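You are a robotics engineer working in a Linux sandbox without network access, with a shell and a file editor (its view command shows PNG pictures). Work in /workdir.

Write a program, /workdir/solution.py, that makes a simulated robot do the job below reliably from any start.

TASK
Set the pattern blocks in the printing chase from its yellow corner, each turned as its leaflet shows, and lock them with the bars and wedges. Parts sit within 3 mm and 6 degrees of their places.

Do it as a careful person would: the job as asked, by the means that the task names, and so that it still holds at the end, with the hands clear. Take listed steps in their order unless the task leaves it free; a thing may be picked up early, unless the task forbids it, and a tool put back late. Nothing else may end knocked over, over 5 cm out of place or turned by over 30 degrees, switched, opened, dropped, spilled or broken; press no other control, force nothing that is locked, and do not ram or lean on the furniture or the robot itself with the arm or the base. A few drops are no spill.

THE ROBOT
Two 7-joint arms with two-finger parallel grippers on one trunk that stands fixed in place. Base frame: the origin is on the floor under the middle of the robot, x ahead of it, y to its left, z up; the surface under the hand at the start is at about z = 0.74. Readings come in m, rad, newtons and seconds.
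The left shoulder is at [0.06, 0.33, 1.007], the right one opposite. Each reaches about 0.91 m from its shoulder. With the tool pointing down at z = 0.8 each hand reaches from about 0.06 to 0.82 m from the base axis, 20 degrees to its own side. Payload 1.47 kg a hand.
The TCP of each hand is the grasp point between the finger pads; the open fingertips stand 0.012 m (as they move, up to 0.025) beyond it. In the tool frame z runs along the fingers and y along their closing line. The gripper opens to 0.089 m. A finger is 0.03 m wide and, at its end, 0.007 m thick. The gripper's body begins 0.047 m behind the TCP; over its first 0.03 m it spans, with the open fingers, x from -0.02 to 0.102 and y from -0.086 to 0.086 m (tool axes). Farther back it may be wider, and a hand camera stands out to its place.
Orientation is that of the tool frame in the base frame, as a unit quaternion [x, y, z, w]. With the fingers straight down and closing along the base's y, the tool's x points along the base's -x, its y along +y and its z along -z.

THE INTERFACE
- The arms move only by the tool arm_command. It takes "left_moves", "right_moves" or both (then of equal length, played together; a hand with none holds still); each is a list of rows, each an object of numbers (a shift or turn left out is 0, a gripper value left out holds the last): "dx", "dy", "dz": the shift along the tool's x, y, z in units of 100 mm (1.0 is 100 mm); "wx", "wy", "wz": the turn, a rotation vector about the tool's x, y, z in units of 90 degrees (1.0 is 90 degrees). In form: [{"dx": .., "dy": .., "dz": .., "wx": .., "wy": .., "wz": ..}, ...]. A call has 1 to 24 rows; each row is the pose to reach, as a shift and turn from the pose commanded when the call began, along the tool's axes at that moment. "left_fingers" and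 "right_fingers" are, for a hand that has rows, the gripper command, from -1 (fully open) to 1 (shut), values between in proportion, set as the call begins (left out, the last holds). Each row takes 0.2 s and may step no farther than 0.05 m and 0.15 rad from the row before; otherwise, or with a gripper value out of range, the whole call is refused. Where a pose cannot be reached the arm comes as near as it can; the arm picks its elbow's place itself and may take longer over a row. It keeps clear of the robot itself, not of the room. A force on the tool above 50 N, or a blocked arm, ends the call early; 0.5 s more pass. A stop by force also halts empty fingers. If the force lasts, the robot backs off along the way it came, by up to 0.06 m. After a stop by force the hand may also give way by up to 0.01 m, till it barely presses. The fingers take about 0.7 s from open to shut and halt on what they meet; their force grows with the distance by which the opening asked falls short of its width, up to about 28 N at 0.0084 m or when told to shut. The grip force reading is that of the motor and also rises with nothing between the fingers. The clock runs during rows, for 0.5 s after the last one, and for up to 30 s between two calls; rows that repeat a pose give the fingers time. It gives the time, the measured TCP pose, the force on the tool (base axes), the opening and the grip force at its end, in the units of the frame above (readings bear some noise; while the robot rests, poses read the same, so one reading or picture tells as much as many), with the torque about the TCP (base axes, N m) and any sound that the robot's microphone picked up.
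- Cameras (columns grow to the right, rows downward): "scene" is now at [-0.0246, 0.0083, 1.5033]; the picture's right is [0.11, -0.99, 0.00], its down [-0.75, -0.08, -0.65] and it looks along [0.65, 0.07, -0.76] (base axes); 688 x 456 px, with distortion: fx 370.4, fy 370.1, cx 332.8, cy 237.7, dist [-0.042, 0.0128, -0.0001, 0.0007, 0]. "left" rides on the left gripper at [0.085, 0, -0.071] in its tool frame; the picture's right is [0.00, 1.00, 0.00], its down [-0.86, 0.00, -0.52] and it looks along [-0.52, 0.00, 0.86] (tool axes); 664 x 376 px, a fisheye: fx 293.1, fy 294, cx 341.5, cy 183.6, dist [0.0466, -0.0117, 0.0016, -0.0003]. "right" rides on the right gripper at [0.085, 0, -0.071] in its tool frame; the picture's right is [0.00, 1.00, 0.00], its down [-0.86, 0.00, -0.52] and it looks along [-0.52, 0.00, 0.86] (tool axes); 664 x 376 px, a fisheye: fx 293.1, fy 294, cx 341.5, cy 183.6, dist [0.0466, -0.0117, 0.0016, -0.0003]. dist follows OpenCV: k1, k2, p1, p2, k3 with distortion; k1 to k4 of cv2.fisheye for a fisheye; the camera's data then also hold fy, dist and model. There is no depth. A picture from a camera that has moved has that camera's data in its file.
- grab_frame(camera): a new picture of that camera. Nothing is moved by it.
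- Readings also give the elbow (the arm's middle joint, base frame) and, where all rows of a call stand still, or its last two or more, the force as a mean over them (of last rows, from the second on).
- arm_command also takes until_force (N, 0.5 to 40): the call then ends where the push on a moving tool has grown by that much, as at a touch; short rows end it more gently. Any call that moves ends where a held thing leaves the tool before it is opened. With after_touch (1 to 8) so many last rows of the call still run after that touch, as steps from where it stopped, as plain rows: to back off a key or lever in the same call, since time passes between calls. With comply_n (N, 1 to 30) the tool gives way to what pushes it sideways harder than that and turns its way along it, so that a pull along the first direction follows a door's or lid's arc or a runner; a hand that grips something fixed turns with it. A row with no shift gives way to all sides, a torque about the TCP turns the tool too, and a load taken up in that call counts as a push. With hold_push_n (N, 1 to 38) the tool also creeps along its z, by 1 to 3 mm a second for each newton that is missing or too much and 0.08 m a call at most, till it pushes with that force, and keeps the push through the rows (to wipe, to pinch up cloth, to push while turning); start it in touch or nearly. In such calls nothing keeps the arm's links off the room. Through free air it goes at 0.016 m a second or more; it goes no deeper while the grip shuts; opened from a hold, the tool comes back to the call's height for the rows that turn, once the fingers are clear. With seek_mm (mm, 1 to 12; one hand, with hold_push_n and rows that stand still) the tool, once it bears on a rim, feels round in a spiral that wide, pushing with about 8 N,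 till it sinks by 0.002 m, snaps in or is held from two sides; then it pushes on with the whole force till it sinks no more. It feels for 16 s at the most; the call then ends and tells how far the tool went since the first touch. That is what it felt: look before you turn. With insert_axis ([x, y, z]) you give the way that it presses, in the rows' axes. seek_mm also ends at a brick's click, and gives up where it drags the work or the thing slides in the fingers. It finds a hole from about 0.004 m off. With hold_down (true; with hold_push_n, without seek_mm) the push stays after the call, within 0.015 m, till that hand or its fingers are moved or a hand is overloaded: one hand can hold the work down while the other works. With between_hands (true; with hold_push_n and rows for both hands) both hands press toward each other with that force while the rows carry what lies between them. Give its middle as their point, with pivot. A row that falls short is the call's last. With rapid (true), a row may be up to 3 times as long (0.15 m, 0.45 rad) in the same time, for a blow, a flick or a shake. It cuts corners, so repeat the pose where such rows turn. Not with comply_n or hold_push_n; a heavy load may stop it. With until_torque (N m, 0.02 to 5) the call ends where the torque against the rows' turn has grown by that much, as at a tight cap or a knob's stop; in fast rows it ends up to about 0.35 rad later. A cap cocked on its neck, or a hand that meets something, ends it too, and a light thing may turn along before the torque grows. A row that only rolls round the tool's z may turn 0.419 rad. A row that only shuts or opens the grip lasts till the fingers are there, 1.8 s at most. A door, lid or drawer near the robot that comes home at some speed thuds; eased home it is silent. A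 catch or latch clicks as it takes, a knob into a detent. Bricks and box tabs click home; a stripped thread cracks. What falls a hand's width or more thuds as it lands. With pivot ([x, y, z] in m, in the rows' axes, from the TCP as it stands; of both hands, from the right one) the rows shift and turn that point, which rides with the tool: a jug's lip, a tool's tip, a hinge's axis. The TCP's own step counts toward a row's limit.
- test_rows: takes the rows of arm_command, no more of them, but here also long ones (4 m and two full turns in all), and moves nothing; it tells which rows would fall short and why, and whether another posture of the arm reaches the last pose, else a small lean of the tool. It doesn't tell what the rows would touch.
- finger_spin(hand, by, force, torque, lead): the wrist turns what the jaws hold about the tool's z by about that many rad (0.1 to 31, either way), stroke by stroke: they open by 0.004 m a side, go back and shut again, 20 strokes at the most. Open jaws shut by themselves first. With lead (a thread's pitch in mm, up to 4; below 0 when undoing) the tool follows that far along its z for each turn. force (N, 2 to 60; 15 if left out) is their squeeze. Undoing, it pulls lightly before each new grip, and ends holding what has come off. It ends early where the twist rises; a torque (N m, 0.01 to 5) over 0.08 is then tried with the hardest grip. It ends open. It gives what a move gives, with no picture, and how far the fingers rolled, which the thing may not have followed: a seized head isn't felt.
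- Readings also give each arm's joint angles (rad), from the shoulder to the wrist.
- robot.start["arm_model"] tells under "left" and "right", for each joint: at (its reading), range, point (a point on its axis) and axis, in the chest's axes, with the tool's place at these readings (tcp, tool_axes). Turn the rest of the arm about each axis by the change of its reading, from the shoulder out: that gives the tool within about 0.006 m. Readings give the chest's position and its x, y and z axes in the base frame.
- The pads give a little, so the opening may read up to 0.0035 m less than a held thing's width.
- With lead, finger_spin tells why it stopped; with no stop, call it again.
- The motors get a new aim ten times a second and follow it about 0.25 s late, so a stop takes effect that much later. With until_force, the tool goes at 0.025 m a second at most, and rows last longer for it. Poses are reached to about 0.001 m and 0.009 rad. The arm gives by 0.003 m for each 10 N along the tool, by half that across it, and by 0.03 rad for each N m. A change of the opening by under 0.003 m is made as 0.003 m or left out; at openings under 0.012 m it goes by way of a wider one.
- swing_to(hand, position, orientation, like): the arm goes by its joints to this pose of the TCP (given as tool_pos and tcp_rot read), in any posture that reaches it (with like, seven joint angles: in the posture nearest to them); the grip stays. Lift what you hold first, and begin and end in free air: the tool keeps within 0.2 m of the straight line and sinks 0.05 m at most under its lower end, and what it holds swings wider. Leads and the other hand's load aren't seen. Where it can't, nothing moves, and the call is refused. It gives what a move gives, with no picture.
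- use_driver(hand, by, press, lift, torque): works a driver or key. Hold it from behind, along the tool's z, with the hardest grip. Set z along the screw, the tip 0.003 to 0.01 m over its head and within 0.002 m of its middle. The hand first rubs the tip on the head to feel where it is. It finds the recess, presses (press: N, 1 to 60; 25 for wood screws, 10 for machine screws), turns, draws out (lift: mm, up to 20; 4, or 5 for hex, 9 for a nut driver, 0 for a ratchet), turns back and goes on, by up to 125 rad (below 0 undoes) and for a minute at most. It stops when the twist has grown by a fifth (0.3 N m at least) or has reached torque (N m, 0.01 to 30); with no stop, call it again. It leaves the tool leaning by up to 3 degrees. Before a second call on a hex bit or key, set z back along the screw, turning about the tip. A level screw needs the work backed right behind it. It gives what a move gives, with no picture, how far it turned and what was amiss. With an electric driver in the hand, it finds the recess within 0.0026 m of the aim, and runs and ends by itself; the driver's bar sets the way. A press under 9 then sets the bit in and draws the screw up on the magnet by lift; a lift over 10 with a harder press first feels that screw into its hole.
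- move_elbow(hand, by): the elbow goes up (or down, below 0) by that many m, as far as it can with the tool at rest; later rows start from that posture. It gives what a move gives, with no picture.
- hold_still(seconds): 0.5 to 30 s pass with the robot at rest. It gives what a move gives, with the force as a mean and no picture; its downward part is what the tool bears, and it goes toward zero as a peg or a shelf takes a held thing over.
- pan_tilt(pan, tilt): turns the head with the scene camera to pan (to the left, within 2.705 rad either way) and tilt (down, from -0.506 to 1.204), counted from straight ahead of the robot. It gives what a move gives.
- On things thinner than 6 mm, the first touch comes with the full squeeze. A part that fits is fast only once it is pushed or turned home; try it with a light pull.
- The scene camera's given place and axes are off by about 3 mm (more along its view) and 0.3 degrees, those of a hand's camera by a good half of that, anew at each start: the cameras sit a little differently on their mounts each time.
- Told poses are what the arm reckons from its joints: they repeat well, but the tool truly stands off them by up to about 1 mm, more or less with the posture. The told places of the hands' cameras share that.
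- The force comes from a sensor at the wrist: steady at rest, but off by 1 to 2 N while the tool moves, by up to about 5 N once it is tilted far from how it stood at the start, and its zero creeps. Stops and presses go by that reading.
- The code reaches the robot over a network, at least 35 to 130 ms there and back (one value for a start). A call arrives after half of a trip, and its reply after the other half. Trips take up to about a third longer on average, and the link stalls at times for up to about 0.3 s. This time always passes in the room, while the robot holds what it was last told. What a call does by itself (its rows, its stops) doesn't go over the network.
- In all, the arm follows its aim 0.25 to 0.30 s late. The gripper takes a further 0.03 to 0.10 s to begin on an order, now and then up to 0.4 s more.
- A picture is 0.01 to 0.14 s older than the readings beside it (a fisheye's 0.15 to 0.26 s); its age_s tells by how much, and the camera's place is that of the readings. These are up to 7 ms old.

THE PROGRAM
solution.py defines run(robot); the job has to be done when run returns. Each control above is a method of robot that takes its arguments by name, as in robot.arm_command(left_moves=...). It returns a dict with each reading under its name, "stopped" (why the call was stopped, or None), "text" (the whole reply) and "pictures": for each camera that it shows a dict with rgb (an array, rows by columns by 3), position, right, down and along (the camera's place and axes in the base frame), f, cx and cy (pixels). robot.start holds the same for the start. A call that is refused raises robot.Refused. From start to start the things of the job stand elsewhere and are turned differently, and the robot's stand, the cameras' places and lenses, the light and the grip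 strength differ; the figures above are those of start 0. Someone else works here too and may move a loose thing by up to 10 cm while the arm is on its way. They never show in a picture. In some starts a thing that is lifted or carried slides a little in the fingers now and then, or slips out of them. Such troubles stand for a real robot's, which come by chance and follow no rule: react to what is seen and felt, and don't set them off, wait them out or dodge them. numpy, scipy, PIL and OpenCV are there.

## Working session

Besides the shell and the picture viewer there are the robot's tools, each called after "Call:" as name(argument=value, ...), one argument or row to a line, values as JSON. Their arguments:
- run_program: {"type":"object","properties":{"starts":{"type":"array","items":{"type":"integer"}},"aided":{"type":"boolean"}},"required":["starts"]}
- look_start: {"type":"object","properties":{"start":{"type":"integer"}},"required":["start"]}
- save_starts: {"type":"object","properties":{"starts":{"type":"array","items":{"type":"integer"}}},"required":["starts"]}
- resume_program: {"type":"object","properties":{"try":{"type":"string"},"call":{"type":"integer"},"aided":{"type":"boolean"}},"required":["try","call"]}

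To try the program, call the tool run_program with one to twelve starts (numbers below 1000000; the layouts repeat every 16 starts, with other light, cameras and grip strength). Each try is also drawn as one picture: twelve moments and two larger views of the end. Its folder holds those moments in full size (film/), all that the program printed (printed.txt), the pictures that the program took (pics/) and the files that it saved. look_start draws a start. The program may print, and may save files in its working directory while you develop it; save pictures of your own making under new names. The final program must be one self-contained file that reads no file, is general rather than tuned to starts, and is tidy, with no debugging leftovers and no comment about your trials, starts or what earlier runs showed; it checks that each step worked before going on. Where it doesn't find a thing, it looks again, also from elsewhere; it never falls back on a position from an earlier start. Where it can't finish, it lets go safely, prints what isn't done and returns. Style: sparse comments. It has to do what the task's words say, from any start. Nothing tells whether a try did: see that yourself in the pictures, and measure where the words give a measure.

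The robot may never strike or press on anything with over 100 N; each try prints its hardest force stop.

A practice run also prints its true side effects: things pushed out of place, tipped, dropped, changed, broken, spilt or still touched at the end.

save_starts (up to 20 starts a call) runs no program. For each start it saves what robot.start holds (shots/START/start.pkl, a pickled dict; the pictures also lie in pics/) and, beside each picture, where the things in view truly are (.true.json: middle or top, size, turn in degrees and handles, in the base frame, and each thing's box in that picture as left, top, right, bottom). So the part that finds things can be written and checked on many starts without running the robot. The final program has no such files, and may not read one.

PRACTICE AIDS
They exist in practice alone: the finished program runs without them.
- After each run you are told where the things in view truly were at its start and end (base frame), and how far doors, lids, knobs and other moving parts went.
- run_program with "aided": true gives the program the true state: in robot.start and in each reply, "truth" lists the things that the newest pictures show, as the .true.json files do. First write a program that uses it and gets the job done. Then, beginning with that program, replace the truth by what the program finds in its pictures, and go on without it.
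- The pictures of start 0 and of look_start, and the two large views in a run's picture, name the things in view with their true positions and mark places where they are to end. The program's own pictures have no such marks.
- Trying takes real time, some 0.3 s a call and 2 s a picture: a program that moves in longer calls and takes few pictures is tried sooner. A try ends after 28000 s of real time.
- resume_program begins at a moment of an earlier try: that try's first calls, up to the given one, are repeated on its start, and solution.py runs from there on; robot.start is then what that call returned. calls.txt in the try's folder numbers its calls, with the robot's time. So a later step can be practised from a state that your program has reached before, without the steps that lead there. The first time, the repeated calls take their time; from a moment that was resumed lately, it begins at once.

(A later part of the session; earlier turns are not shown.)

```bash
cd /workdir && cat src/b_view.py src/c_fit.py src/d_find.py
```

```text
TABLE_CHROMA = np.array([-0.16, 0.13])
# Mixes of red, green and blue in which a thing stands out from what lies round it.
MIXES = {"leaf": (-1, 1, 0), "ring": (-0.7, 0, 0.7), "point": (0.6, -1, 0), "wood": (0.8, 0, -0.8),
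         "iron": (0.4, -0.4, -1), "dark": (-0.5, -0.5, -0.5), "light": (0.5, 0.5, 0.5)}


class View:
    """One picture with its camera. `cast` is the camera's colour cast, `mount` the error of its mounting."""

    def __init__(self, picture, cast=(0, 0), mount=Pose()):
        self.picture = picture
        axes = np.stack([picture["right"], picture["down"], picture["along"]], 1)
        self.pose = Pose(picture["position"], axes) * mount
        self.raw = np.asarray(picture["rgb"], np.float32)
        self.rgb = self.raw * np.exp([-cast[0], 0, -cast[1]]).astype(np.float32)
        r, g, b = np.log(cv2.GaussianBlur(self.rgb, (0, 0), 0.7) + 3).transpose(2, 0, 1)
        self.red, self.blue, self.light = r - g, b - g, g
        self.colours = {}
        self.level = np.median(self.rgb[::8, ::8]) + 15
        self.seen = np.zeros(g.shape, np.float32)
        self.seen[3:-3, 3:-3] = 1
        if picture["model"] == "fisheye":
            rows, columns = np.indices(g.shape)
            self.seen[(np.hypot(columns - picture["cx"], rows - picture["cy"]) > 305) | (rows > 354)] = 0

    def project(self, points):
        p, k = self.picture, self.picture["dist"]
        x, y, z = np.moveaxis((np.asarray(points) - self.pose.p) @ self.pose.R, -1, 0)
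        if p["model"] == "fisheye":
            radius = np.maximum(np.hypot(x, y), 1e-9)
            angle = np.minimum(np.arctan2(radius, z), 1.5)
            scale = angle * np.polyval([k[3], k[2], k[1], k[0], 1], angle ** 2) / radius
            u, v = x * scale, y * scale
        else:
            x, y = x / np.maximum(z, 1e-3), y / np.maximum(z, 1e-3)
            r2 = np.minimum(x * x + y * y, 2)
            scale = np.polyval([k[4], k[1], k[0], 1], r2)
            u = x * scale + 2 * k[2] * x * y + k[3] * (r2 + 2 * x * x)
            v = y * scale + 2 * k[3] * x * y + k[2] * (r2 + 2 * y * y)
        return np.stack([p["cx"] + p["f"] * u, p["cy"] + p.get("fy", p["f"]) * v], -1)

    def at(self, image, pixels):
        pixels = np.asarray(pixels, np.float32)
        flat = pixels.reshape(-1, 1, 2) if pixels.ndim != 3 else pixels
        values = cv2.remap(image, flat, None, cv2.INTER_LINEAR)
        return values.reshape(pixels.shape[:-1] + image.shape[2:])

    def read(self, image, points):
        return self.at(image, self.project(points))

    def outline(self, points, grow=0):
        """Mask of the convex body that the points span."""
        pixels = self.project(filled(points))
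        hull = cv2.convexHull(np.round(np.clip(pixels, -2000, 2000)).astype(np.int32))
        mask = cv2.fillConvexPoly(np.zeros(self.seen.shape, np.uint8), hull, 1)
        return cv2.dilate(mask, np.ones((2 * grow + 1,) * 2, np.uint8)) > 0

    def colour(self, kind):
        """How well each pixel's colour suits a kind of thing, from 0 to 1."""
        if kind not in self.colours:
            self.colours[kind] = self.match(kind).astype(np.float32)
        return self.colours[kind]

    def match(self, kind):
        a, b = self.red, self.blue
        if kind == "leaf":
            return ramp(a, 0.0, -0.15) * ramp(b, -0.1, -0.25)
        if kind == "ring":
            return ramp(b, 0.2, 0.33) * ramp(b + a, 0.03, 0.15)
        if kind == "point":
            return ramp(a + 0.8 * b, 0.3, 0.55) * ramp(a, 0.45, 0.65)
        if kind == "bar":
            return ramp(a, 0.02, 0.1) * ramp(a, 0.8, 0.6) * ramp(b + 0.9 * a, -0.06, 0.04)
        if kind == "wedge":
            return np.maximum(ramp(-b - 1.5 * a, 0.28, 0.45) * ramp(a, -0.15, -0.05), ramp(self.raw[..., 1], 224, 238))
        if kind == "wood":
            return ramp(a - b, 0.1, 0.4)
        if kind == "any":
            return np.ones_like(a)
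        if kind == "yellow":
            return ramp(-b - 1.5 * a, 0.3, 0.55) * ramp(a, -0.15, -0.05)
        return ramp(b - a, 0.1, 0.2) * ramp(b - a, 0.55, 0.42)


FLAT = (4 * MM, 4 * MM, 0, 0, 0, 6 * DEG)


def shape_of(kind):
    """A thing as prisms: outline, bottom, top and the contrast of its edges."""
    if kind == "chase":
        outer, inner = chase_outlines()
        return [(outer, 0, CHASE_TOP - TABLE, "iron"), (inner, CHASE_FLOOR - TABLE, CHASE_TOP - TABLE, "any")]
    if kind == "tray":
        return [(rectangle(*TRAY_HALF), 0, TRAY_RIM - TABLE, "wood")]
    length, width, height = SIZE[kind]
    if kind in BLOCKS:
        return [(outline, height - 0.75 * RELIEF, height, kind) for outline in motif_outlines(kind)]
    top = rectangle(length / 2 - BEVEL, width / 2 - BEVEL)
    return [(top, height, height, kind)] + [(top, 0, height, kind)] * (kind == "bar")


def shape_with(slots):
    """The chase with the reliefs of the blocks that sit in it."""
    return shape_of("chase") + [
        (outline @ slot.pose.R[:2, :2].T + slot.pose.p[:2], slot.pose.p[2] + bottom, slot.pose.p[2] + top, contrast)
        for slot in slots if slot.kind in BLOCKS for outline, bottom, top, contrast in shape_of(slot.kind)]


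def silhouette(shape, eye, spacing):
    """Points on the edges that bound the prisms as seen from `eye`, with outward directions and contrasts."""
    points, outward, contrasts = [], [], []
    for outline, bottom, top, contrast in shape:
        ends = np.roll(outline, -1, 0) if len(outline) > 2 else outline[1:]
        for a, b in zip(outline, ends):
            length = np.linalg.norm(b - a)
            normal = np.array([b[1] - a[1], a[0] - b[0], 0]) / length
            z = bottom if normal[:2] @ (eye[:2] - a) > 0 else top
            n = int(length / spacing + 0.6)
            for t in 0.05 + 0.9 * (np.arange(n) + 0.5) / max(n, 1):
                points.append([*(a + t * (b - a)), z])
                outward.append(normal)
                contrasts.append(contrast)
    return np.array(points), np.array(outward), np.array(contrasts)


def hidden(eye, points, boxes):
    """Which points lie behind one of the boxes."""
    behind = np.zeros(len(points), bool)
    for box in boxes:
        back = box.pose.inverse()
        half = box.size / 2 + [MM, MM, -RELIEF / 2]
        start = back(eye) - [0, 0, half[2]]
        way = back(points) - back(eye) + 1e-12
        a, b = (-half - start) / way, (half - start) / way
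        enter, leave = np.minimum(a, b).max(1), np.maximum(a, b).min(1)
        behind |= (enter < leave) & (enter < 1) & (leave > 0)
    return behind


def nearest_edges(view, pixels, normals, contrasts, reach):
    """Offset along each normal to the clearest edge within reach (pixels), and its steepness."""
    steps = np.arange(-reach - 1, reach + 1.01, 0.5)
    line = pixels[:, None] + steps[:, None] * normals[:, None]
    along = (normals[:, ::-1] * [1, -1])[:, None]
    profile = np.mean([view.at(view.rgb, line + k * along) for k in (-1.5, -0.5, 0.5, 1.5)], 0) / view.level
    change, slope = profile[:, :-2] - profile[:, 2:], np.zeros((len(line), len(steps) - 2))
    for name in set(contrasts):
        these = contrasts == name
        if name in MIXES:
            slope[these] = change[these] @ MIXES[name]
        else:
            within = view.at(view.colour(name), (line[:, 1:-1] - 3 * normals[:, None])[these])
            slope[these] = np.linalg.norm(change[these], axis=2) * within
    steps, rows = steps[1:-1], np.arange(len(pixels))
    k = (slope * (1 - 0.3 * (steps / reach) ** 2))[:, 1:-1].argmax(1) + 1
    before, peak, after = slope[rows, k - 1], slope[rows, k], slope[rows, k + 1]
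    between = np.clip(0.5 * (after - before) / np.maximum(2 * peak - before - after, 1e-6), -1, 1)
    return steps[k] + 0.5 * between, peak


def fit_edges(view, shape, guess, doubt, reaches=(4, 3, 2, 2), boxes=(), axes=np.eye(3), spacing=2.5 * MM):
    """Move a shape till its edges lie on those of the picture.

    `doubt` tells how far it may shift along and turn about `axes`. Gives the pose, the share of
    the visible edge that the picture bears out, and the share of the edge that is visible."""
    basis = np.diag(doubt)[np.array(doubt) > 0]
    change = np.zeros(len(basis))

    def moved(amounts):
        step = amounts @ basis
        return guess.turned(axes @ step[3:]).shifted(axes @ step[:3])

    for reach in reaches:
        pose = moved(change)
        points, outward, contrasts = silhouette(shape, pose.inverse()(view.pose.p), spacing)
        visible = (view.read(view.seen, pose(points)) > 0.99) & ~hidden(view.pose.p, pose(points), boxes)
        if visible.sum() < 8:
            return guess, 0.0, 0.0
        points, outward, contrasts = points[visible], outward[visible], contrasts[visible]
        pixels = view.project(pose(points))
        tangents = unit(view.project(pose(points + 1e-4 * np.cross(UP, outward))) - pixels)
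        normals = tangents[:, ::-1] * [1, -1]
        normals *= np.sign((normals * (view.project(pose(points + 1e-4 * outward)) - pixels)).sum(1))[:, None]
        offsets, steepness = nearest_edges(view, pixels, normals, contrasts, reach)
        slopes = np.stack([((view.project(moved(change + 1e-3 * e)(points)) - pixels) * normals).sum(1) / 1e-3
                           for e in np.eye(len(change))], 1)
        step = np.zeros(len(change))
        for scale in np.geomspace(reach, 0.4, 6):
            weights = ramp(steepness, 0.02, 0.12) / (1 + ((offsets - slopes @ step) / scale) ** 2) ** 2
            weighted = slopes.T * weights
            step = np.linalg.solve(weighted @ slopes + np.eye(len(step)), weighted @ offsets - change)
        change += step
    agree = (np.abs(offsets - slopes @ step) < 1) & (steepness > 0.04)
    return moved(change), agree.mean(), visible.mean()


def fit_best(view, shape, guesses, doubt, **options):
    """The best of the fits that begin at several guesses."""
    if len(guesses) == 1:
        return fit_edges(view, shape, guesses[0], doubt, **options)
    rough = {**options, "reaches": (5, 3, 2), "spacing": 2 * options.get("spacing", 2.5 * MM)}
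    fits = [fit_edges(view, shape, guess, doubt, **rough) for guess in guesses]
    return fit_edges(view, shape, max(fits, key=lambda fit: fit[1] * fit[2])[0], doubt, **options)


def round_about(pose, spread):
    shifts = np.arange(-spread, spread + MM, 5 * MM)
    return [pose.shifted([x, y, 0]) for x in shifts for y in shifts]


class Sheet:
    """A map of a patch of the table, seen from straight above."""

    def __init__(self, low, high, step):
        self.step = step
        self.xy = np.stack(np.meshgrid(np.arange(low[0], high[0], step), np.arange(low[1], high[1], step)), -1)

    def read(self, view, image, z):
        return view.read(image * view.seen, np.dstack([self.xy, np.full(self.xy.shape[:2], z)]))

    def stamp(self, outlines, yaw, radius):
        image = np.zeros(((2 * radius + 1) * 4,) * 2, np.uint8)
        turned = [(o @ spin(yaw * UP)[:2, :2].T / self.step + radius + 0.5) * 4 - 0.5 for o in outlines]
        cv2.fillPoly(image, [np.round(o * 16).astype(np.int32) for o in turned], 1, shift=4)
        image = cv2.resize(image.astype(np.float32), (2 * radius + 1,) * 2, interpolation=cv2.INTER_AREA)
        return image / image.sum()

    def search(self, terms, yaws, least, apart, most):
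        """Best places for a pattern, as (score, pose), no two closer than `apart` along and across it.

        A term is a map, the outlines within which it is averaged, and a weight."""
        radius = int(max(np.linalg.norm(o, axis=1).max() for _, outlines, _ in terms for o in outlines) / self.step) + 2
        scores = np.array([sum(cv2.filter2D(layer, -1, weight * self.stamp(outlines, yaw, radius), borderType=cv2.BORDER_CONSTANT)
                               for layer, outlines, weight in terms) for yaw in yaws])
        best, found = scores.max(0), []
        while len(found) < most and best.max() > least:
            at = np.unravel_index(best.argmax(), best.shape)
            pose = Pose.flat(*self.xy[at], TABLE, yaws[scores[:, at[0], at[1]].argmax()])
            found.append((best[at], pose))
            best[(np.abs((self.xy - self.xy[at]) @ pose.R[:2, :2]) < apart).all(2)] = -1
        return found


def colour_cast(picture):
    """The camera's colour cast, from the commonest colour on the table."""
    view, sheet = View(picture), Sheet((0.3, -0.45), (0.7, 0.45), 5 * MM)
    seen = sheet.read(view, view.seen, TABLE) > 0.99
    chroma = np.stack([sheet.read(view, channel, TABLE)[seen] for channel in (view.red, view.blue)], 1)
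    centre = TABLE_CHROMA
    for radius in (0.3, 0.2, 0.1, 0.1):
        centre = np.median(chroma[np.linalg.norm(chroma - centre, axis=1) < radius], 0)
    return centre - TABLE_CHROMA


def mounting(view, tool, opening):
    """The error of a hand camera's mounting, from where the open finger pads show in its picture."""
    tip, half, pads = fingertip(opening), opening / 2 + 0.8 * MM, []
    for side in (1, -1):
        sole = np.array([(-12 * MM, side * half), (12 * MM, side * half)])
        toe = np.array([(14.3 * MM, side * (half + 2 * MM)), (14.3 * MM, side * (half + 6 * MM))])
        pads += [(sole[::side], tip, tip, "dark"), (toe[::side], tip - 1.1 * MM, tip - 1.1 * MM, "dark")]
    pose, support, _ = fit_edges(view, pads, tool, (2 * MM,) * 3 + (0,) * 3, (12, 8, 5, 3, 2), spacing=MM)
    return Pose(view.pose.R.T @ (tool.p - pose.p)) if support > 0.7 else None


def brightness(view, sheet):
    """Log brightness of the picture over that of the table."""
    table = sheet.read(view, view.colour("table"), TABLE) > 0.5
    return view.light - (np.median(sheet.read(view, view.light, TABLE)[table]) if table.any() else view.light.mean())


def find_table(view, sheet):
    """The outline of the table's top."""
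    _, labels, stats, _ = cv2.connectedComponentsWithStats(
        cv2.erode((sheet.read(view, view.colour("table"), TABLE) > 0.5).astype(np.uint8), np.ones((3, 3), np.uint8)))
    large = 1 + np.flatnonzero(stats[1:, cv2.CC_STAT_AREA] > 0.1 * stats[1:, cv2.CC_STAT_AREA].max())
    return cv2.convexHull(sheet.xy[np.isin(labels, large)].astype(np.float32))


def find_leaflet(view, sheet):
    """The leaflet as a thin box, or None."""
    half = LEAFLET_WIDTH / 2
    white = sheet.read(view, ramp(brightness(view, sheet), 0.1, 0.35) * ramp(np.abs(view.red - view.blue), 0.25, 0.15), TABLE)
    table = sheet.read(view, view.colour("table"), TABLE)
    terms = [(white, [patch(0, 0.016, -half, half)], 1), (white, [patch(-0.016, 0, -half, half)], -1),
             (table, [patch(0, 0.1, -half, half)], -1),
             (table, [patch(0, 0.04, half + 0.01, half + 0.04), patch(0, 0.04, -half - 0.04, -half - 0.01)], 0.3)]
    for _, foot in sheet.search(terms, np.arange(-30, 31, 3) * DEG, 0.6, 1, 1):
        guess = foot * Pose(R=spin([0, LEAFLET_LEAN - 90 * DEG, 0]))
        paper = [(patch(0, LEAFLET_HEIGHT, -half, half), 0, 0, "light")]
        pose = fit_edges(view, paper, guess, FLAT, spacing=10 * MM)[0]
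        return Box("leaflet", pose * Pose((LEAFLET_HEIGHT / 2, 0, -0.02)), (LEAFLET_HEIGHT, LEAFLET_WIDTH, 0.02))


def find_trays(view, sheet):
    wood = sheet.read(view, view.colour("wood"), TRAY_FLOOR)
    inside, around = rectangle(*TRAY_HALF), rectangle(*(TRAY_HALF + 0.015))
    found = sheet.search([(wood, [inside], 1), (wood, [around, inside], -1)], np.arange(-45, 45, 3) * DEG, 0.4, 0.24, 2)
    return [fit_edges(view, shape_of("tray"), guess, FLAT, spacing=8 * MM)[0] for _, guess in found]


def find_chase(view, sheet):
    """The pose of the chase, or None."""
    grey = ramp(np.hypot(view.red, view.blue), 0.2, 0.12) * ramp(brightness(view, sheet), -0.1, -0.4)
    frame, yellow = sheet.read(view, grey, CHASE_TOP), sheet.read(view, view.colour("yellow"), CHASE_TOP)
    terms = [(frame, chase_outlines(), 1), (frame, chase_outlines()[1:], -0.5), (yellow, yellow_mark(), 0.5)]
    for _, guess in sheet.search(terms, np.arange(0, 360, 4) * DEG, 0.5, 1, 1):
        pose, support, _ = fit_edges(view, shape_of("chase"), guess, FLAT, (6, 4, 3, 2, 2), spacing=5 * MM)
        return pose if support > 0.4 else None


def find_parts(view, sheet, floor_under):
    """The upright parts on a sheet, roughly placed, each with a score."""
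    found, eye = [], view.pose.p
    for kind, (length, width, height) in SIZE.items():
        z, colour, top = TRAY_FLOOR - 2 * MM + height, view.colour(kind), rectangle(length / 2, width / 2)
        layer = sheet.read(view, colour, z)
        if kind in BLOCKS:
            inside, around, yaws = motif_outlines(kind), motif_outlines(kind) + [top], np.arange(0, 360, 9)
        else:
            layer = np.minimum(layer, sheet.read(view, colour, z - height + (WEDGE_TAPER if kind == "wedge" else 6 * MM)))
            inside, around = [top], [top, rectangle(length / 2 + 6 * MM, width / 2 + 6 * MM)]
            yaws = np.arange(0, 180, 3 if kind == "bar" else 9)
        if layer.sum() * sheet.step ** 2 < 100 * MM ** 2:
            continue
        for score, guess in sheet.search([(layer, inside, 1), (layer, around, -1)], yaws * DEG, 0.42, 0.85 * SIZE[kind][:2], 12):
            floor = floor_under(guess.p)
            middle = eye + ([*guess.p[:2], z] - eye) * (floor + height - eye[2]) / (z - eye[2])
            found.append((score, Box(kind, Pose([*middle[:2], floor], guess.R))))
    return found


def find_grip(view, kind, grip):
    """The tool's pose in the frame of the part that it holds, or None. The part may have slid between the pads."""
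    expected, shape, pads = view.tool * grip.inverse(), shape_of(kind), view.tool([0, 0, 0.018])
    side = view.tool.R[:, 1]
    axes = np.stack([unit(np.cross(UP, side)), side, unit(np.cross(np.cross(UP, side), side))], 1)
    doubt = np.array([1.5 * MM, 0.3 * MM, 0.6 * MM, 0, 1.5 * DEG, 0])
    pose, support, _ = fit_edges(view, shape, expected, doubt, axes=axes, spacing=1.5 * MM)
    if support < 0.8:
        guesses = [expected.turned(side * pitch, pads).shifted(axes[:, 0] * ahead - UP * down)
                   for ahead in np.arange(-6, 7, 3) * MM for down in (0, 4 * MM, 8 * MM) for pitch in np.arange(-20, 21, 10) * DEG]
        slid = fit_best(view, shape, guesses, doubt * [2, 1, 4, 0, 3, 0], axes=axes, spacing=1.5 * MM)
        if slid[1] > support + 0.15:
            pose, support, _ = slid
    return pose.inverse() * view.tool if support > 0.5 else None
```

```bash
cd /workdir && cat src/e_bench.py src/e_fallen.py; cat devlog.py exp_drop2.py ev.sh lg.sh t23.py sub.py
```

```text
class Bench:
    """What is known of the things on the table. `parts` stand upright on a floor, `fallen` ones lie anyhow."""

    def __init__(self, view):
        sheet = Sheet((0.2, -0.75), (1.1, 0.75), 4 * MM)
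        self.table = find_table(view, sheet)
        self.leaflet = find_leaflet(view, sheet)
        if self.leaflet is None:
            raise Trouble("the leaflet is not in sight")
        self.hide_leaflet(view)
        self.chase = find_chase(view, sheet)
        self.trays = [tray for tray in find_trays(view, sheet) if self.on_table(tray.p, 0.08)]
        if self.chase is None or not self.trays:
            raise Trouble("the chase or the trays are not in sight")
        self.parts, self.fallen, self.seated = [], [], []
        self.carry = CARRY

    def hide_leaflet(self, view):
        view.seen[view.outline(Box("leaflet", self.leaflet.pose, self.leaflet.size + [0.02, 0.02, 0]).points(2))] = 0

    def on_table(self, point, margin):
        return cv2.pointPolygonTest(self.table, (float(point[0]), float(point[1])), True) > margin

    def in_chase(self, point):
        return (np.abs(self.chase.inverse()(point)[:2]) < OUTER).all()

    def floor_under(self, point):
        if self.in_chase(point):
            return self.chase.p[2] + CHASE_FLOOR - TABLE
        return TRAY_FLOOR if any((np.abs(tray.inverse()(point)[:2]) < TRAY_HALF).all() for tray in self.trays) else TABLE

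    def rims(self):
        return walls("chase", self.chase) + [wall for tray in self.trays for wall in walls("tray", tray)]

    def floors(self):
        trays = [Box("floor", tray, (*2 * TRAY_HALF, TRAY_FLOOR - TABLE)) for tray in self.trays]
        return trays + [Box("floor", self.chase, (2 * OUTER, 2 * OUTER, CHASE_FLOOR - TABLE))]

    def others(self, part=None):
        return [other for other in self.parts + self.fallen if other is not part]

    def missing(self):
        return [kind for kind in COUNT if sum(part.kind == kind for part in self.others()) < COUNT[kind]]

    def loose(self, slots):
        """The upright parts that do not lie in one of these places."""
        placed = [self.occupant(slot) for slot in slots]
        return [part for part in self.parts if part not in placed]

    def upright(self, part):
        return part.pose.lean < 7 * DEG and abs(part.pose.p[2] - self.floor_under(part.pose.p)) < 4 * MM

    def settled(self, part, hidden_parts):
        """The part laid flat on its nearest face, if it is close to that and has nothing to lean on."""
        turn, floor = nearest_face(part.pose), self.floor_under(part.centre)
        level = Pose(R=part.pose.R @ turn.T)
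        props = self.rims() + self.others() + [box for box in hidden_parts if box.top[2] < part.centre[2]]
        if level.lean > 15 * DEG or part.bottom > floor + 6 * MM or clearance(filled(part.points(2)), props) < 4 * MM:
            return part
        return Box(part.kind, Pose.flat(*part.centre[:2], floor, level.yaw) * resting(part.kind, turn))

    def offset(self, slot, part):
        """How far a part is from a place: x and y in the chase's frame, and the turn."""
        pose = self.chase.inverse() * part.pose
        return (pose.p - slot.pose.p)[:2], wrap(pose.yaw - slot.pose.yaw, 2 * np.pi if slot.kind in BLOCKS else np.pi)

    def occupant(self, slot):
        """The part that lies in a place, or near enough to be pushed there."""
        limit = 0.024 if slot.kind in BLOCKS else 0.012 if slot in self.seated else 0.005
        for part in self.parts:
            shift, turn = self.offset(slot, part)
            if part.kind == slot.kind and np.abs(shift).max() < limit and abs(turn) < 15 * DEG:
                return part

    def move_chase(self, pose):
        change = pose * self.chase.inverse()
        for part in self.parts:
            if self.in_chase(part.pose.p):
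                part.pose = change * part.pose
        self.chase = pose

    def shift_surroundings(self, shift):
        self.trays = [tray.shifted(shift) for tray in self.trays]
        self.leaflet.pose = self.leaflet.pose.shifted(shift)

    def sight_chase(self, view, held=(), spread=0):
        """Measure the chase afresh; False where the picture does not bear it out."""
        guesses = round_about(Pose.flat(*self.chase.p[:2], TABLE, self.chase.yaw), spread)
        pose, support, visible = fit_best(view, shape_with(self.seated), guesses, (3 * MM, 3 * MM, 1.5 * MM, 0, 0, 2 * DEG),
                                          reaches=(6, 4, 3, 2, 2), boxes=self.others() + list(held), spacing=3 * MM)
        if support < (0.55 if self.seated else 0.65) or visible < (0.4 if spread else 0.1):
            return False
        self.move_chase(pose)
        return True

    def sight_trays(self, view):
        for i, tray in enumerate(self.trays):
            if np.linalg.norm((tray.p - view.pose.p)[:2]) < 0.12:
                pose, support, visible = fit_best(view, shape_of("tray"), round_about(tray, 0.01), FLAT, spacing=5 * MM)
                if support > 0.7 and visible > 0.5:
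                    self.trays[i] = pose

    def sight_parts(self, view):
        """Bring the parts under a camera up to date."""
        eye = view.pose.p
        radius = min(0.3, 1.1 * (eye[2] - CHASE_TOP))
        self.hide_leaflet(view)
        for mark in yellow_mark():
            view.colour("wedge")[view.outline(self.chase(np.c_[mark, np.full(4, CHASE_TOP - TABLE)]), 3)] = 0
        sheet = Sheet(eye[:2] - radius - 0.04, eye[:2] + radius + 0.04, 2 * MM)
        fresh = []
        for _, part in sorted(find_parts(view, sheet, self.floor_under), key=lambda pair: -pair[0]):
            if self.on_table(part.pose.p, 0.01) and not any(overlap(part, other) for other in fresh + self.fallen):
                fresh.append(part)
        sure, kept = [], [part for part in self.parts if not gone(view, part, radius)]
        for part in fresh:
            boxes = self.rims() + [other for other in fresh if other is not part]
            pose, support, _ = fit_edges(view, shape_of(part.kind), part.pose, FLAT, (4, 3, 2, 2), boxes)
            if support > 0.55:
                part.pose = pose
                ends = part.pose(np.array([(x, 0, 1) for x in (-0.53, 0, 0.53)]) * part.size)
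                whole = view.read(view.seen, ends).min() > 0.99 and view.read(view.seen, part.points()).mean() > 0.7
                close = np.linalg.norm(part.top - eye) < 0.26
                if whole and level_distance(pose.p, eye) < radius and (close or not any(overlap(part, old) for old in kept)):
                    sure.append(part)
        self.parts = [part for part in kept if not any(overlap(part, new) for new in sure)] + sure
        for part in fresh:
            if part.kind in self.missing() and not any(overlap(part, old) for old in self.parts):
                self.parts.append(part)
        return sure

    def borne_out(self, part, views):
        """Whether pictures from several sides agree that a part stands as it is thought to."""
        boxes = self.rims() + self.others(part)
        fits = [fit_edges(view, shape_of(part.kind), part.pose, np.array(FLAT) / 10, (2, 2), boxes)[1:] for view in views]
        supports = [support for support, visible in fits if visible > 0.5]
        return len(supports) < 2 or np.mean(supports) > 0.55


def overlap(a, b):
    core = Box("core", a.pose * Pose(UP * a.size[2] / 2), np.maximum(a.size - 18 * MM, 0) * [1, 1, 0])
    return b.distance(core.points(9)).min() < 3 * MM


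def same_part(part, sightings):
    """The sighting that shows a part about as it was thought to lie, or None."""
    period = 2 * np.pi if part.kind in BLOCKS else np.pi
    for new in sightings:
        turn = wrap(new.pose.yaw - part.pose.yaw, period)
        if new.kind == part.kind and np.linalg.norm(new.pose.p - part.pose.p) < 0.015 and abs(turn) < 12 * DEG:
            new.pose = Pose.flat(*new.pose.p, part.pose.yaw + turn)
            return new


def gone(view, part, radius):
    """Whether a picture shows plainly that a part is no longer where it was."""
    if part.kind in BLOCKS:
        spots = motif_outlines(part.kind)[-1]
        spots = (spots + spots[::-1]) / 2 if part.kind == "ring" else (spots + spots.mean(0)) / 2
    else:
        spots = np.outer(np.linspace(-0.4, 0.4, 9), [part.size[0], 0])
    spots = part.pose(np.c_[spots, np.full(len(spots), part.size[2])])
    seen = (view.read(view.seen, spots) > 0.99) & (np.linalg.norm((spots - view.pose.p)[:, :2], axis=1) < 0.8 * radius)
    return seen.mean() > 0.6 and view.read(view.colour(part.kind), spots)[seen].mean() < 0.2


class Solid:
    """A part's body about its middle: corners, planes, and edges with the two planes that meet there."""

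    def __init__(self, kind):
        length, a, b = np.array([*SIZE[kind][:2], body_height(kind)]) / 2 - BEVEL
        foot = [(-a, -b), (a, -b)]
        if kind == "wedge":
            foot = [(-a, WEDGE_TAPER - b), (-WEDGE_FOOT / 2, -b), (WEDGE_FOOT / 2, -b), (a, WEDGE_TAPER - b)]
        section = np.array(foot + [(a, b), (-a, b)])
        n, run = len(section), np.roll(section, -1, 0) - section
        self.corners = np.vstack([np.c_[np.full(n, x), section] for x in (-length, length)])
        self.normals = np.vstack([unit(np.c_[np.zeros(n), run[:, 1], -run[:, 0]]), [(-1, 0, 0), (1, 0, 0)]])
        self.depths = (self.normals @ self.corners.T).max(1)
        edges = [(i, i + n, i, (i - 1) % n) for i in range(n)]
        edges += [(i + end * n, (i + 1) % n + end * n, i, n + end) for end in (0, 1) for i in range(n)]
        self.edges, self.shares, self.weights = [], [], []
        for edge in edges:
            span = np.linalg.norm(self.corners[edge[0]] - self.corners[edge[1]])
            count = int(np.clip(span / (8 * MM), 2, 9))
            self.edges += [edge] * count
            self.shares += list((np.arange(count) + 0.5) / count)
            self.weights += [np.sqrt(span) / count] * count
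        self.edges, self.shares = np.array(self.edges).T, np.array(self.shares)[:, None]
        self.total = np.linalg.norm(self.along_edges(self.corners[None])[1][0], axis=1) ** 0.5 @ self.weights

    def along_edges(self, corners):
        a, b = corners[:, self.edges[0]], corners[:, self.edges[1]]
        return a + self.shares * (b - a), b - a


class Search:
    """Looks for a part that may lie anyhow, by its edges and colour in several pictures of a place.

    It may lie on parts that were seen there `earlier` and that it now hides."""
    LEVEL, BINS = 0.765, 8

    def __init__(self, views, place, bench, earlier):
        self.views, self.bench, self.earlier = views, bench, earlier
        self.sheet = Sheet(place[:2] - 0.22, place[:2] + 0.22, 0.9 * MM)
        self.random = np.random.default_rng(0)
        self.seen = [self.sheet.read(view, view.seen, self.LEVEL) > 0.99 for view in views]
        self.ridges = [self.edge_maps(view) for view in views]

    def edge_maps(self, view):
        """For three degrees of blur and each direction, how plainly an edge runs that way."""
        points = np.dstack([self.sheet.xy, np.full(self.sheet.xy.shape[:2], self.LEVEL)])
        image = cv2.GaussianBlur(np.log(view.read(view.rgb, points) + 25), (0, 0), 0.9)
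        gy, gx = np.gradient(image, axis=(0, 1))
        slopes = [np.linalg.norm(gy * np.cos(t) - gx * np.sin(t), axis=2) for t in np.arange(self.BINS) * np.pi / self.BINS]
        maps = []
        for slope, crosswise in zip(slopes, np.roll(slopes, self.BINS // 2, 0)):
            ridge = np.maximum(slope - 0.5 * crosswise - 0.6 * cv2.GaussianBlur(slope, (0, 0), 2.5), 0).astype(np.float32)
            ridge = 0.75 * ridge / (ridge + 0.012) + 0.25 * ridge / (cv2.dilate(ridge, np.ones((5, 5))) + 0.01)
            maps.append([cv2.GaussianBlur(cv2.dilate(ridge, np.ones((k, k))), (0, 0), 0.4 * k) for k in (5, 3, 1)])
        return np.moveaxis(maps, 0, 1)

    def cells(self, xy):
        index = np.round((xy - self.sheet.xy[0, 0]) / self.sheet.step).astype(np.int32)
        index = np.clip(index, 0, np.array(self.sheet.xy.shape[1::-1]) - 1)
        return index[..., 1], index[..., 0]

    def flatten(self, eye, points):
        return eye[:2] + (points[..., :2] - eye[:2]) * (eye[2] - self.LEVEL) / (eye[2] - points[..., 2:])

    def heights(self, parts):
        """A map of the heights of the trays, the chase and these parts."""
        heights = np.full(self.sheet.xy.shape[:2], TABLE, np.float32)
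        for box in sorted(self.bench.floors() + self.bench.rims() + parts, key=lambda box: box.points(2)[:, 2].max()):
            corners = box.points(2)
            cells = np.round((corners[:, :2] - self.sheet.xy[0, 0]) / self.sheet.step).astype(np.int32)
            cv2.fillConvexPoly(heights, cv2.convexHull(cells), float(np.sort(corners[:, 2])[4]))
        return heights

    def score(self, solid, colours, ground, rests, R, p, sharpness):
        """How well poses suit the pictures, without sinking into the ground or floating over all that they may rest on."""
        corners = np.einsum("nij,kj->nki", R, solid.corners) + p[:, None]
        edge = colour = weight = 0
        for view, seen, ridges, layer in zip(self.views, self.seen, self.ridges, colours):
            eye = view.pose.p
            facing = np.einsum("nij,ni->nj", R, eye - p) @ solid.normals.T > solid.depths + 8 * MM
            points, runs = solid.along_edges(self.flatten(eye, corners))
            ways = np.round(np.arctan2(runs[..., 1], runs[..., 0]) * self.BINS / np.pi).astype(np.int32) % self.BINS
            at = self.cells(points)
            weights = (facing[:, solid.edges[2]] | facing[:, solid.edges[3]]) * seen[at] * np.linalg.norm(runs, axis=2) ** 0.5
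            weights *= solid.weights
            edge += (weights * ridges[sharpness][(ways, *at)]).sum(1)
            colour += (weights * layer[self.cells(0.8 * points + 0.2 * points.mean(1, keepdims=True))]).sum(1)
            weight += weights.sum(1)
        points = solid.along_edges(corners)[0]
        at, z = self.cells(points[..., :2]), points[..., 2]
        astray = np.maximum((ground[at] - z).max(1), (z - rests[at]).min(1) - RELIEF)
        return edge * colour / (weight + 0.25 * solid.total) ** 2 * ramp(astray, 12 * MM, 2.5 * MM)

    def scatter(self, kind, solid, grounds, places):
        """Poses in which a part might have come to rest at these places."""
        n, random = len(places), self.random
        R = np.array(FACES_UP)[random.integers(5 if kind == "wedge" else 2, size=n)]
        hinges = random.integers(4, size=n) * 90 * DEG + random.normal(0, 20 * DEG, n) * (random.random(n) < 0.3)
        leans = random.uniform(0, 45 * DEG, n) * (random.random(n) < 0.6) * (1 - 0.6 * (kind == "bar") * np.abs(np.sin(hinges)))
        R = spin(np.outer(random.uniform(0, 2 * np.pi, n), UP)) @ spin(np.c_[np.cos(hinges), np.sin(hinges), 0 * leans] * leans[:, None]) @ R
        points = solid.along_edges(np.einsum("nij,kj->nki", R, solid.corners))[0]
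        under = grounds[(random.integers(len(grounds), size=(n, 1)), *self.cells(points[..., :2] + places[:, None]))]
        return R, np.c_[places, (under - points[..., 2]).max(1)]

    def climb(self, judge, R, p, rounds):
        """Keep the best poses and better each by small random steps."""
        for sharpness, keep, tries, shift, turn in rounds:
            best = np.argsort(-judge(R, p, sharpness))[:keep]
            R, p, rows = R[best], p[best], np.arange(len(best))
            for _ in range(4):
                size = self.random.random((tries, len(best), 1)) * (np.arange(tries) > 0)[:, None, None]
                turns = spin((self.random.normal(0, turn * DEG, (tries, len(best), 3)) * size).reshape(-1, 3))
                Rs = turns.reshape(tries, -1, 3, 3) @ R
                ps = p + self.random.normal(0, shift * MM, (tries, len(best), 3)) * size
                scores = judge(Rs.reshape(-1, 3, 3), ps.reshape(-1, 3), sharpness).reshape(tries, -1)
                R, p = Rs[scores.argmax(0), rows], ps[scores.argmax(0), rows]
        order = np.argsort(-scores.max(0))
        return R[order], p[order], scores.max(0)[order]

    def relief(self, part):
        """Evidence that a block's top bears its relief: above zero where colour shows there, below where it is plain."""
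        t = np.linspace(-0.013, 0.013, 7)
        spots = part.pose([(x, y, part.size[2] - MM) for x in t for y in t])
        evidence = 0
        for view in self.views:
            facing = max(0, unit(view.pose.p - part.top) @ part.pose.R[:, 2] - 0.1)
            colour = np.max([view.read(view.colour(kind), spots) for kind in BLOCKS], 0)
            evidence += facing * (view.read(view.seen, spots) * (colour - 0.12)).mean()
        return evidence

    def find(self, kind, place, radius):
        """The likeliest way that a part of a kind lies near a place, with a score that is over 1 for a good match."""
        solid, random, known = Solid(kind), self.random, self.bench.others()
        grounds = np.array([self.heights(known), self.heights(known + self.earlier)])
        names = ("wood", kind) if kind in BLOCKS else (kind,)
        colours = [self.sheet.read(view, np.max([view.colour(name) for name in names], 0), self.LEVEL) for view in self.views]
        judge = functools.partial(self.score, solid, colours, cv2.erode(grounds[0], np.ones((5, 5))), cv2.dilate(grounds[1], np.ones((9, 9))))
        likely = cv2.blur(sum(colours) / (sum(self.seen) + 0.5), (15, 15)) ** 3 * np.where(grounds[0] > CHASE_TOP + MM, 0.3, 1)
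        likely = (likely * (np.linalg.norm(self.sheet.xy - place[:2], axis=2) < radius)).ravel() + 1e-12
        places = self.sheet.xy.reshape(-1, 2)[random.choice(len(likely), 16000, p=likely / likely.sum())]
        _, p, _ = self.climb(judge, *self.scatter(kind, solid, grounds, places), [(0, 120, 10, 3, 7)])
        places = p[random.integers(12, size=10000), :2] + random.normal(0, 5 * MM, (10000, 2))
        R, p, _ = self.climb(judge, *self.scatter(kind, solid, grounds, places), [(0, 150, 10, 3, 7), (1, 50, 20, 2, 5), (2, 20, 40, 1.2, 3)])
        R, p = (R[:4, None] @ FACES_UP).reshape(-1, 3, 3), np.repeat(p[:4], len(FACES_UP), 0)
        R, p, scores = self.climb(judge, R, p, [(1, 24, 30, 2, 3), (2, 24, 40, 1.2, 3), (2, 10, 60, 0.6, 1.5)])
        ways = [Box(kind, Pose(p[0], R[0] @ face) * Pose(-UP * body_height(kind) / 2)) for face in (FACES_UP[0], FACES_UP[3])]
        part = max(ways, key=self.relief) if kind in BLOCKS else ways[int(kind == "bar" and R[0, 2, 2] < 0)]
        return self.bench.settled(part, self.earlier), scores[0] / {"wedge": 0.22, "bar": 0.33}.get(kind, 0.43)


import time as _time
_T = {}
def _f(v, k=1000, n=1):
    return "(" + ",".join(f"{x*k:.{n}f}" for x in np.ravel(v)) + ")"
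def _pose(p):
    return _f(p.p) + f"y{p.yaw/DEG:.1f}"
class _Robot:
    def __init__(s, r):
        s.r = r; s.start = r.start; s.Refused = r.Refused; s.n = 0
    def __getattr__(s, name):
        f = getattr(s.r, name)
        def call(**k):
            s.n += 1
            o = f(**k); _T["t"] = o.get("time", _T.get("t")); _T["n"] = s.n; _T["o"] = o
            if "truth" in o: _T["truth"] = o["truth"]
            if name not in ("grab_frame", "test_rows"):
                extra = [l[:130] for l in o["text"].split("\n") if l.strip() and not any(l.startswith(x) for x in ("time", "left_", "right_", "chest", "head", "left joints", "right joints", "stopped", "truth"))]
                if extra: _log("    .", name, extra)
                if o["stopped"] and not k.get("until_force"): _log("    STOPPED", o["stopped"][:200])
            return o
        return call
_LINES = []
def _log(*a):
    _LINES.append(" ".join([f"[{_T.get('n',0)} {_T.get('t',0):.0f}]", *map(str, a)]))
    open("log.txt", "a").write(_LINES[-1] + "\n")
def _wrap(owner, name, after=None, before=None):
    f = getattr(owner, name) if not isinstance(owner, dict) else owner[name]
    def g(*a, **k):
        if before: before(*a, **k)
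        t = _time.process_time()
        try:
            r = f(*a, **k)
        except Trouble as e:
            if not getattr(e, "told", 0): _log("!! Trouble in", name, e); e.told = 1
            raise
        _T["dt"] = _time.process_time() - t
        if after: after(r, *a, **k)
        return r
    if isinstance(owner, dict): owner[name] = g
    else: setattr(owner, name, g)
def _truth(part):
    tr = _T.get("truth") or []
    tr = tr.get("things", []) if isinstance(tr, dict) else tr
    c = [t for t in tr if "centre" in t and t["name"].startswith(part.kind)]
    if not c: return ""
    t = min(c, key=lambda t: np.linalg.norm(np.array(t["centre"]) - part.centre))
    return " true-est " + _f(np.array(t["centre"]) - part.centre)
def _feel(r, h, goal, guard, **k):
    o = _T["o"]
    _log(f"    feel {h.side[0]} g{guard} short {r*1000:.1f} err", _f(h.pose.p - goal.p), "F", _f(h.force, 1), f"op {h.opening*1000:.1f}", "STOP" if o["stopped"] else "")
_wrap(Hand, "feel", _feel)
_wrap(Hand, "move")
_wrap(Hand, "set_fingers", lambda r, h, op: _log(f"    fingers {op*1000:.0f} -> {h.opening*1000:.1f} F", _f(h.force, 1)))
def _plan(r, pl, slot, parts):
    if r is None: return _log("PLAN", slot.name, None, len(parts))
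    tool = r.part.pose * r.grip.pose
    _log("PLAN", slot.name, r.hand.side, "direct" if r.slot else "DETOUR", f"score {r.score:.2f} of {len(parts)}", _pose(r.part.pose), f"head {heading(tool)/DEG:.0f} tilt {180-tool.lean/DEG:.0f} cpu {_T['dt']:.1f}")
_wrap(Planner, "plan", _plan)
def _same(r, part, sightings):
    _log("  same", None if r is None else _f(r.pose.p - part.pose.p) + f" {wrap(r.pose.yaw-part.pose.yaw)/DEG:.1f}" + _truth(r))
_wrap(globals(), "same_part", _same)
_fe = fit_edges
def fit_edges(*a, **k):
    r = _fe(*a, **k); _T["fit"] = r[1:]
    return r
def _grip(r, view, kind, grip):
    if r is None: return _log("  grip None", _T["fit"])
    a, b = grip.inverse(), r.inverse()
    _log("  grip", kind, "shift", _f(Box(kind, b).top - Box(kind, a).top), "turn", _f(Rotation.from_matrix(b.R @ a.R.T).as_rotvec(), 1 / DEG), "fit", _f(_T["fit"], 1, 2), f"cpu {_T['dt']:.1f}")
_wrap(globals(), "find_grip", _grip)
def _chase0(b, *a, **k): _T["chase"] = b.chase
_wrap(Bench, "sight_chase", lambda r, b, *a, **k: _log("  chase", r, _pose(b.chase), "moved", _f(b.chase.p - _T["chase"].p), "fit", _f(_T["fit"], 1, 2)), _chase0)
_wrap(Bench, "sight_parts", lambda r, b, v: _log("  parts", "".join(str(sum(p.kind == k for p in b.parts)) for k in COUNT), "sure", len(r), f"cpu {_T['dt']:.1f}"))
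def _inspect(r, job, hand):
    out = []
    for s in job.slots:
        p = job.bench.occupant(s)
        if p is not None:
            sh, tu = job.bench.offset(s, p); out.append(f"{sh[0]*1000:.1f},{sh[1]*1000:.1f},{tu/DEG:.0f}" + ("" if p in r else "?"))
        else: out.append("-")
    _log("  forme", " ".join(out).rstrip(" -"))
_wrap(Job, "inspect", _inspect)
_wrap(Job, "push", None, lambda job, part, way, d: _log(f"  push {d*1000:.1f}", _f(way, 1)))
_wrap(Job, "press", lambda r, *a: _log(f"  press height {r*1000:.1f}"))
for _n in ("grasp", "take", "lay", "put", "lower", "fill", "step", "recover", "survey"): _wrap(Job, _n)
def _survey(r, job):
    b = job.bench
    _log("SURVEY", _pose(b.chase), [_pose(t) for t in b.trays], _pose(b.leaflet.pose), [_f(np.median(h.mounts, 0)) for h in job.hands if h.mounts])
_wrap(Job, "survey", _survey)
_STATES = []
def _P(p): return None if p is None else (p.p, p.R)
def _look(v, h):
    b = _T["job"].bench
    _STATES.append(dict(n=_T["n"], side=h.side, cast=h.cast, pose=_P(v.pose), tool=_P(v.tool), opening=h.opening, held=h.held, grip=_P(h.grip), position=v.picture["position"],
        chase=_P(b.chase), trays=[_P(t) for t in b.trays], leaflet=_P(b.leaflet.pose), table=b.table, parts=[(p.kind, _P(p.pose)) for p in b.parts], fallen=[(p.kind, _P(p.pose)) for p in b.fallen], seated=[s.name for s in b.seated], truth=_T.get("truth")))
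_wrap(Hand, "look", _look)
_wrap(Job, "work", None, lambda job: _T.update(job=job))
_wrap(Job, "recover", None, lambda job: _log("RECOVER at", _f(job.active.aim.p), job.active.held))
def _box(b): return f"{b.kind} {_f(b.centre)} up {_f(b.pose.R[:, 2], 1, 2)}" + _truth(b)
_wrap(Search, "find", lambda r, *a: _log(f"  search {r[1]:.2f}", _box(r[0])))
_wrap(Job, "examine", lambda r, job, p: _log("  examined: missing", job.bench.missing(), "fallen", [_box(b) for b in job.bench.fallen]), lambda job, p: _log("EXAMINE", _f(p)))
_wrap(Job, "park", None, lambda job, h: _T.update(u=0))
_wrap(Hand, "unfold", lambda r, h: _log("  unfold", h.side, _f(h.joints, 1, 2)), lambda h: _log("  posture", h.side, _f(h.joints, 1, 2)))
_wrap(Job, "glance", None, lambda job, p: _log("GLANCE", _f(p), job.bench.missing()))
_wrap(Bench, "borne_out", lambda r, b, part, v: r or _log("  not borne out", _box(part)))
_wrap(Hand, "falls_short", lambda r, h, st: r and _log("  SHORT", h.side, _f(r.p), f"head {heading(r)/DEG:.0f} lean {180-r.lean/DEG:.0f}", _T["o"]["text"][25:120]))
def _right(r, pl, part):
    if r is None: return _log("RIGHT None", _box(part))
    a, b = part.pose * r.grip.pose, r.place * r.grip.pose
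    t = lambda q: f"h{heading(q)/DEG:.0f} t{np.arctan2(q.R[2,0], -q.R[2,2])/DEG:.0f} r{np.arcsin(q.R[2,1])/DEG:.0f}"
    _log("RIGHT", part.kind, r.hand.side, f"{r.score:.1f} w{r.grip.width*1000:.0f} m{r.grip.merit:.1f} up {part.pose.R[2,2]:.2f}->{r.place.R[2,2]:.2f}", t(a), "->", t(b), _f(r.place.p), f"cpu {_T['dt']:.1f}")
_wrap(Planner, "righting", _right)
_wrap(Planner, "clearing", lambda r, pl, parts: _log("CLEAR", [_box(p) for p in parts], r and _box(r.part)))
_wrap(Job, "faults", lambda r, job: (_inspect([], job, None), _log("FAULTS", [s.name for s in r])))
_run = run
def run(robot):
    t = _time.time()
    try:
        _run(_Robot(robot))
        robot.grab_frame(camera="scene")
    finally:
        import pickle
        pickle.dump(_STATES, open("states.pkl", "wb"))
    _log("END real", round(_time.time() - t))
    print("\n".join(l[:90] for l in _LINES if any(k in l for k in ("!!", "END", "FAULTS")))[-500:])


_DROPS = dict(done=set(), rng=None)
_lay = Job.lay
def lay(job, hand, place, slot, extra):
    b, P = job.bench, job.planner
    if _DROPS["rng"] is None:
        _DROPS["rng"] = np.random.default_rng(int(abs(b.chase.p[0]) * 1e6))
        _DROPS["at"] = set(_DROPS["rng"].choice(16, NDROP, replace=False)) | {int(_DROPS["rng"].integers(16, 18)), int(_DROPS["rng"].integers(18, 20))}
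    rng, k = _DROPS["rng"], job.slots.index(slot) if slot else -1
    if k in _DROPS["at"] and k not in _DROPS["done"]:
        _DROPS["done"].add(k)
        job.rise(hand)
        first = P.route(hand.held, place, slot, hand.grip)[0].pose
        goal = hand.between(hand.aim, P.over(hand.held, first, hand.grip), [rng.uniform(0.05, 1.0)])[0]
        job.travel(hand, goal)
        _log("DROP", hand.held, _f((hand.aim * hand.grip.inverse()).p))
        hand.set_fingers(hand.width + 0.015); hand.set_fingers(0)
        raise Trouble("dropped on purpose")
    return _lay(job, hand, place, slot, extra)
Job.lay = lay
NDROP = 4
#!/bin/bash
# ev.sh run [from] [to] [width]: events
awk -v a=${2:-0} -v b=${3:-99999} '{n=substr($1,2)+0; if (n>=a && n<=b) print}' /workdir/runs/$1/log.txt | grep -E "!!|DROP|RIGHT|EXAMINE|search|CLEAR|SHORT|DETOUR|GLANCE|not borne|STOPPED|out of reach|FAULTS|missing \['" | sed 's/   */ /g; s/ cpu [0-9.]*//; s/^\[\([0-9]*\) [0-9]*\]/\1/; s/Trouble in //; s/; the commanded.*//; s/ fallen \[.*//' | cut -c1-${4:-140}
#!/bin/bash
# lg.sh run from to [pattern to drop]
awk -v a=$2 -v b=$3 '{n=substr($1,2)+0; if (n>=a && n<=b) print}' /workdir/runs/$1/log.txt | grep -v "${4:-parts }" | sed 's/   */ /g; s/ cpu [0-9.]*//; s/^\[\([0-9]*\) [0-9]*\]/\1/' | cut -c1-${5:-150}
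from t22 import *
class Rb: start=pickle.load(open('/workdir/shots/0/start.pkl','rb'))
def t(q): return f"h{heading(q)/DEG:.0f} t{np.arctan2(q.R[2,0], -q.R[2,2])/DEG:.0f} r{np.arcsin(q.R[2,1])/DEG:.0f}"
def one(k):
    kind,p,es=D[k]; R=[restore(e) for e in es]; V=[r[0] for r in R]; B=R[-1][1]; B.carry=CARRY+.035
    B.parts=[q for q in B.parts if not(q.kind==kind and np.linalg.norm((q.pose.p-p)[:2])<0.035)]
    part,sc=Search(V,p+[0.02,-0.02,0],B).find(kind,[Box(k_,Pose(*q)) for k_,q in R[0][2]['parts']])
    H=[Hand(Rb,s) for s in ('left','right')]
    for h in H: h.aim=h.home
    P=Planner(B,H); out=f'{k} {kind} {sc:.2f} lean {part.pose.lean/DEG:.0f}:'
    if sc<1: return out
    B.parts=[q for q in B.parts if not overlap(q,part)]
    for i in range(4):
        B.fallen=[part]; t0=time.time(); r=P.righting(part)
        if r is None: return out+' NONE'
        out+=f" [{r.hand.side[0]} {r.score:.1f} w{r.grip.width*1000:.0f} room {P.odd_room(part,r.grip)[0]*1000:.1f} {t(part.pose*r.grip.pose)}>{t(r.place*r.grip.pose)} up {r.place.R[2,2]:.1f} {time.time()-t0:.0f}s]"
        if r.place.R[2,2]>.7: break
        part=Box(kind,r.place)
    return out
if __name__=='__main__':
    ks=list(map(int,sys.argv[1:])) or range(len(D))
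    with Pool(2) as P: print(*P.map(one,ks),sep='\n')
def sub(p, *pairs):
    p='/workdir/'+p; s=open(p).read()
    for a,b in pairs:
        assert s.count(a)==1,(p,a,s.count(a))
        s=s.replace(a,b)
    open(p,'w').write(s)
def cut(p,a,b,new):
    p='/workdir/'+p; s=open(p).read(); assert s.count(a)==1,(a,s.count(a)); i=s.index(a); j=s.index(b,i) if b else len(s)
    open(p,'w').write(s[:i]+new+s[j:])
```

```bash
cd /workdir && ls runs | tail -8; ./ev.sh 011_start10 | tail -22; echo; ./ev.sh 011_start13 | tail -30
```

```text
009_start7
009_start9
010_start1
010_start3
011_start10
011_start12
011_start13
011_start3
31 DROP leaf (623.4,376.4,797.9)
33 !! put a leaf slipped out of the fingers
34 EXAMINE (623.6,375.4,821.3)
43 search 1.25 leaf (560.9,376.6,760.0) up (0.00,0.00,1.00) true-est (0.1,-0.6,0.0)
43 search 1.43 leaf (603.8,383.2,764.0) up (-1.00,-0.05,0.00) true-est (-0.8,-0.2,0.0)
43 RIGHT leaf left 10.1 w36 m1.5 up 0.00->1.00 h3 t60 r0 -> h-90 t-30 r0 (450.0,0.0,740.0)
51 . arm_command ['left hand out of reach, approached as far as the arm can: row 2 (row 2: joint 5, 6 at its end (1 is at the shoulder); sho
51 !! move the left hand could not reach
52 !! unfold the left arm refused: it found no way there; nothing moved

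791 EXAMINE (370.0,0.0,752.0)
800 search 2.13 bar (369.9,-0.5,752.0) up (-0.00,-1.00,0.00)
800 RIGHT bar left 4.9 w22 m2.0 up 0.00->0.00 h-0 t15 r0 -> h0 t15 r0 (370.0,11.0,752.0)
813 EXAMINE (370.0,0.0,752.0)
822 search 2.10 bar (370.8,0.1,752.0) up (-0.00,1.00,0.00)
822 RIGHT bar left 4.9 w22 m2.0 up 0.00->0.00 h0 t15 r-0 -> h0 t15 r-0 (370.0,-11.0,752.0)
835 EXAMINE (370.0,0.0,752.0)
844 search 2.12 bar (369.9,0.3,752.0) up (0.01,1.00,0.00)
844 RIGHT bar left 4.9 w22 m2.0 up 0.00->0.00 h-0 t15 r-0 -> h-0 t15 r-0 (370.0,-11.0,752.0)
857 EXAMINE (370.0,0.0,752.0)
866 search 2.11 bar (370.6,0.2,752.0) up (-0.00,-1.00,0.00)
866 RIGHT bar left 4.9 w22 m2.0 up 0.00->0.00 h-0 t15 r0 -> h-0 t15 r0 (370.0,11.0,752.0)
879 EXAMINE (370.0,0.0,752.0)
888 search 2.11 bar (369.9,-0.8,752.0) up (-0.00,-1.00,0.00)
888 RIGHT bar left 4.9 w22 m2.0 up 0.00->0.00 h-0 t15 r0 -> h-0 t15 r0 (370.0,11.0,752.0)
901 EXAMINE (370.0,0.0,752.0)
910 search 2.12 bar (369.2,0.3,752.0) up (0.01,-1.00,0.00)
910 RIGHT bar left 4.9 w22 m2.0 up 0.00->0.00 h0 t15 r0 -> h-0 t15 r0 (370.0,11.0,752.0)
923 EXAMINE (370.0,0.0,752.0)
932 search 2.11 bar (370.2,-0.1,752.0) up (0.00,1.00,0.00)
932 RIGHT bar left 4.9 w22 m2.0 up 0.00->0.00 h-0 t15 r-0 -> h-0 t15 r-0 (370.0,-11.0,752.0)
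945 EXAMINE (370.0,0.0,752.0)
954 search 2.12 bar (369.6,0.1,752.0) up (0.00,1.00,0.00)
954 RIGHT bar left 4.9 w22 m2.0 up 0.00->0.00 h-0 t15 r-0 -> h0 t15 r-0 (370.0,-11.0,752.0)
967 EXAMINE (370.0,0.0,752.0)
976 search 2.12 bar (370.9,-0.2,752.0) up (-0.00,1.00,0.00)
976 RIGHT bar left 4.9 w22 m2.0 up 0.00->0.00 h0 t15 r-0 -> h-0 t15 r-0 (370.0,-11.0,752.0)
989 EXAMINE (370.0,0.0,752.0)
998 search 2.14 bar (369.8,0.6,752.0) up (-0.00,-1.00,0.00)
998 RIGHT bar left 4.9 w22 m2.0 up 0.00->0.00 h-0 t15 r0 -> h0 t15 r0 (370.0,11.0,752.0)
```

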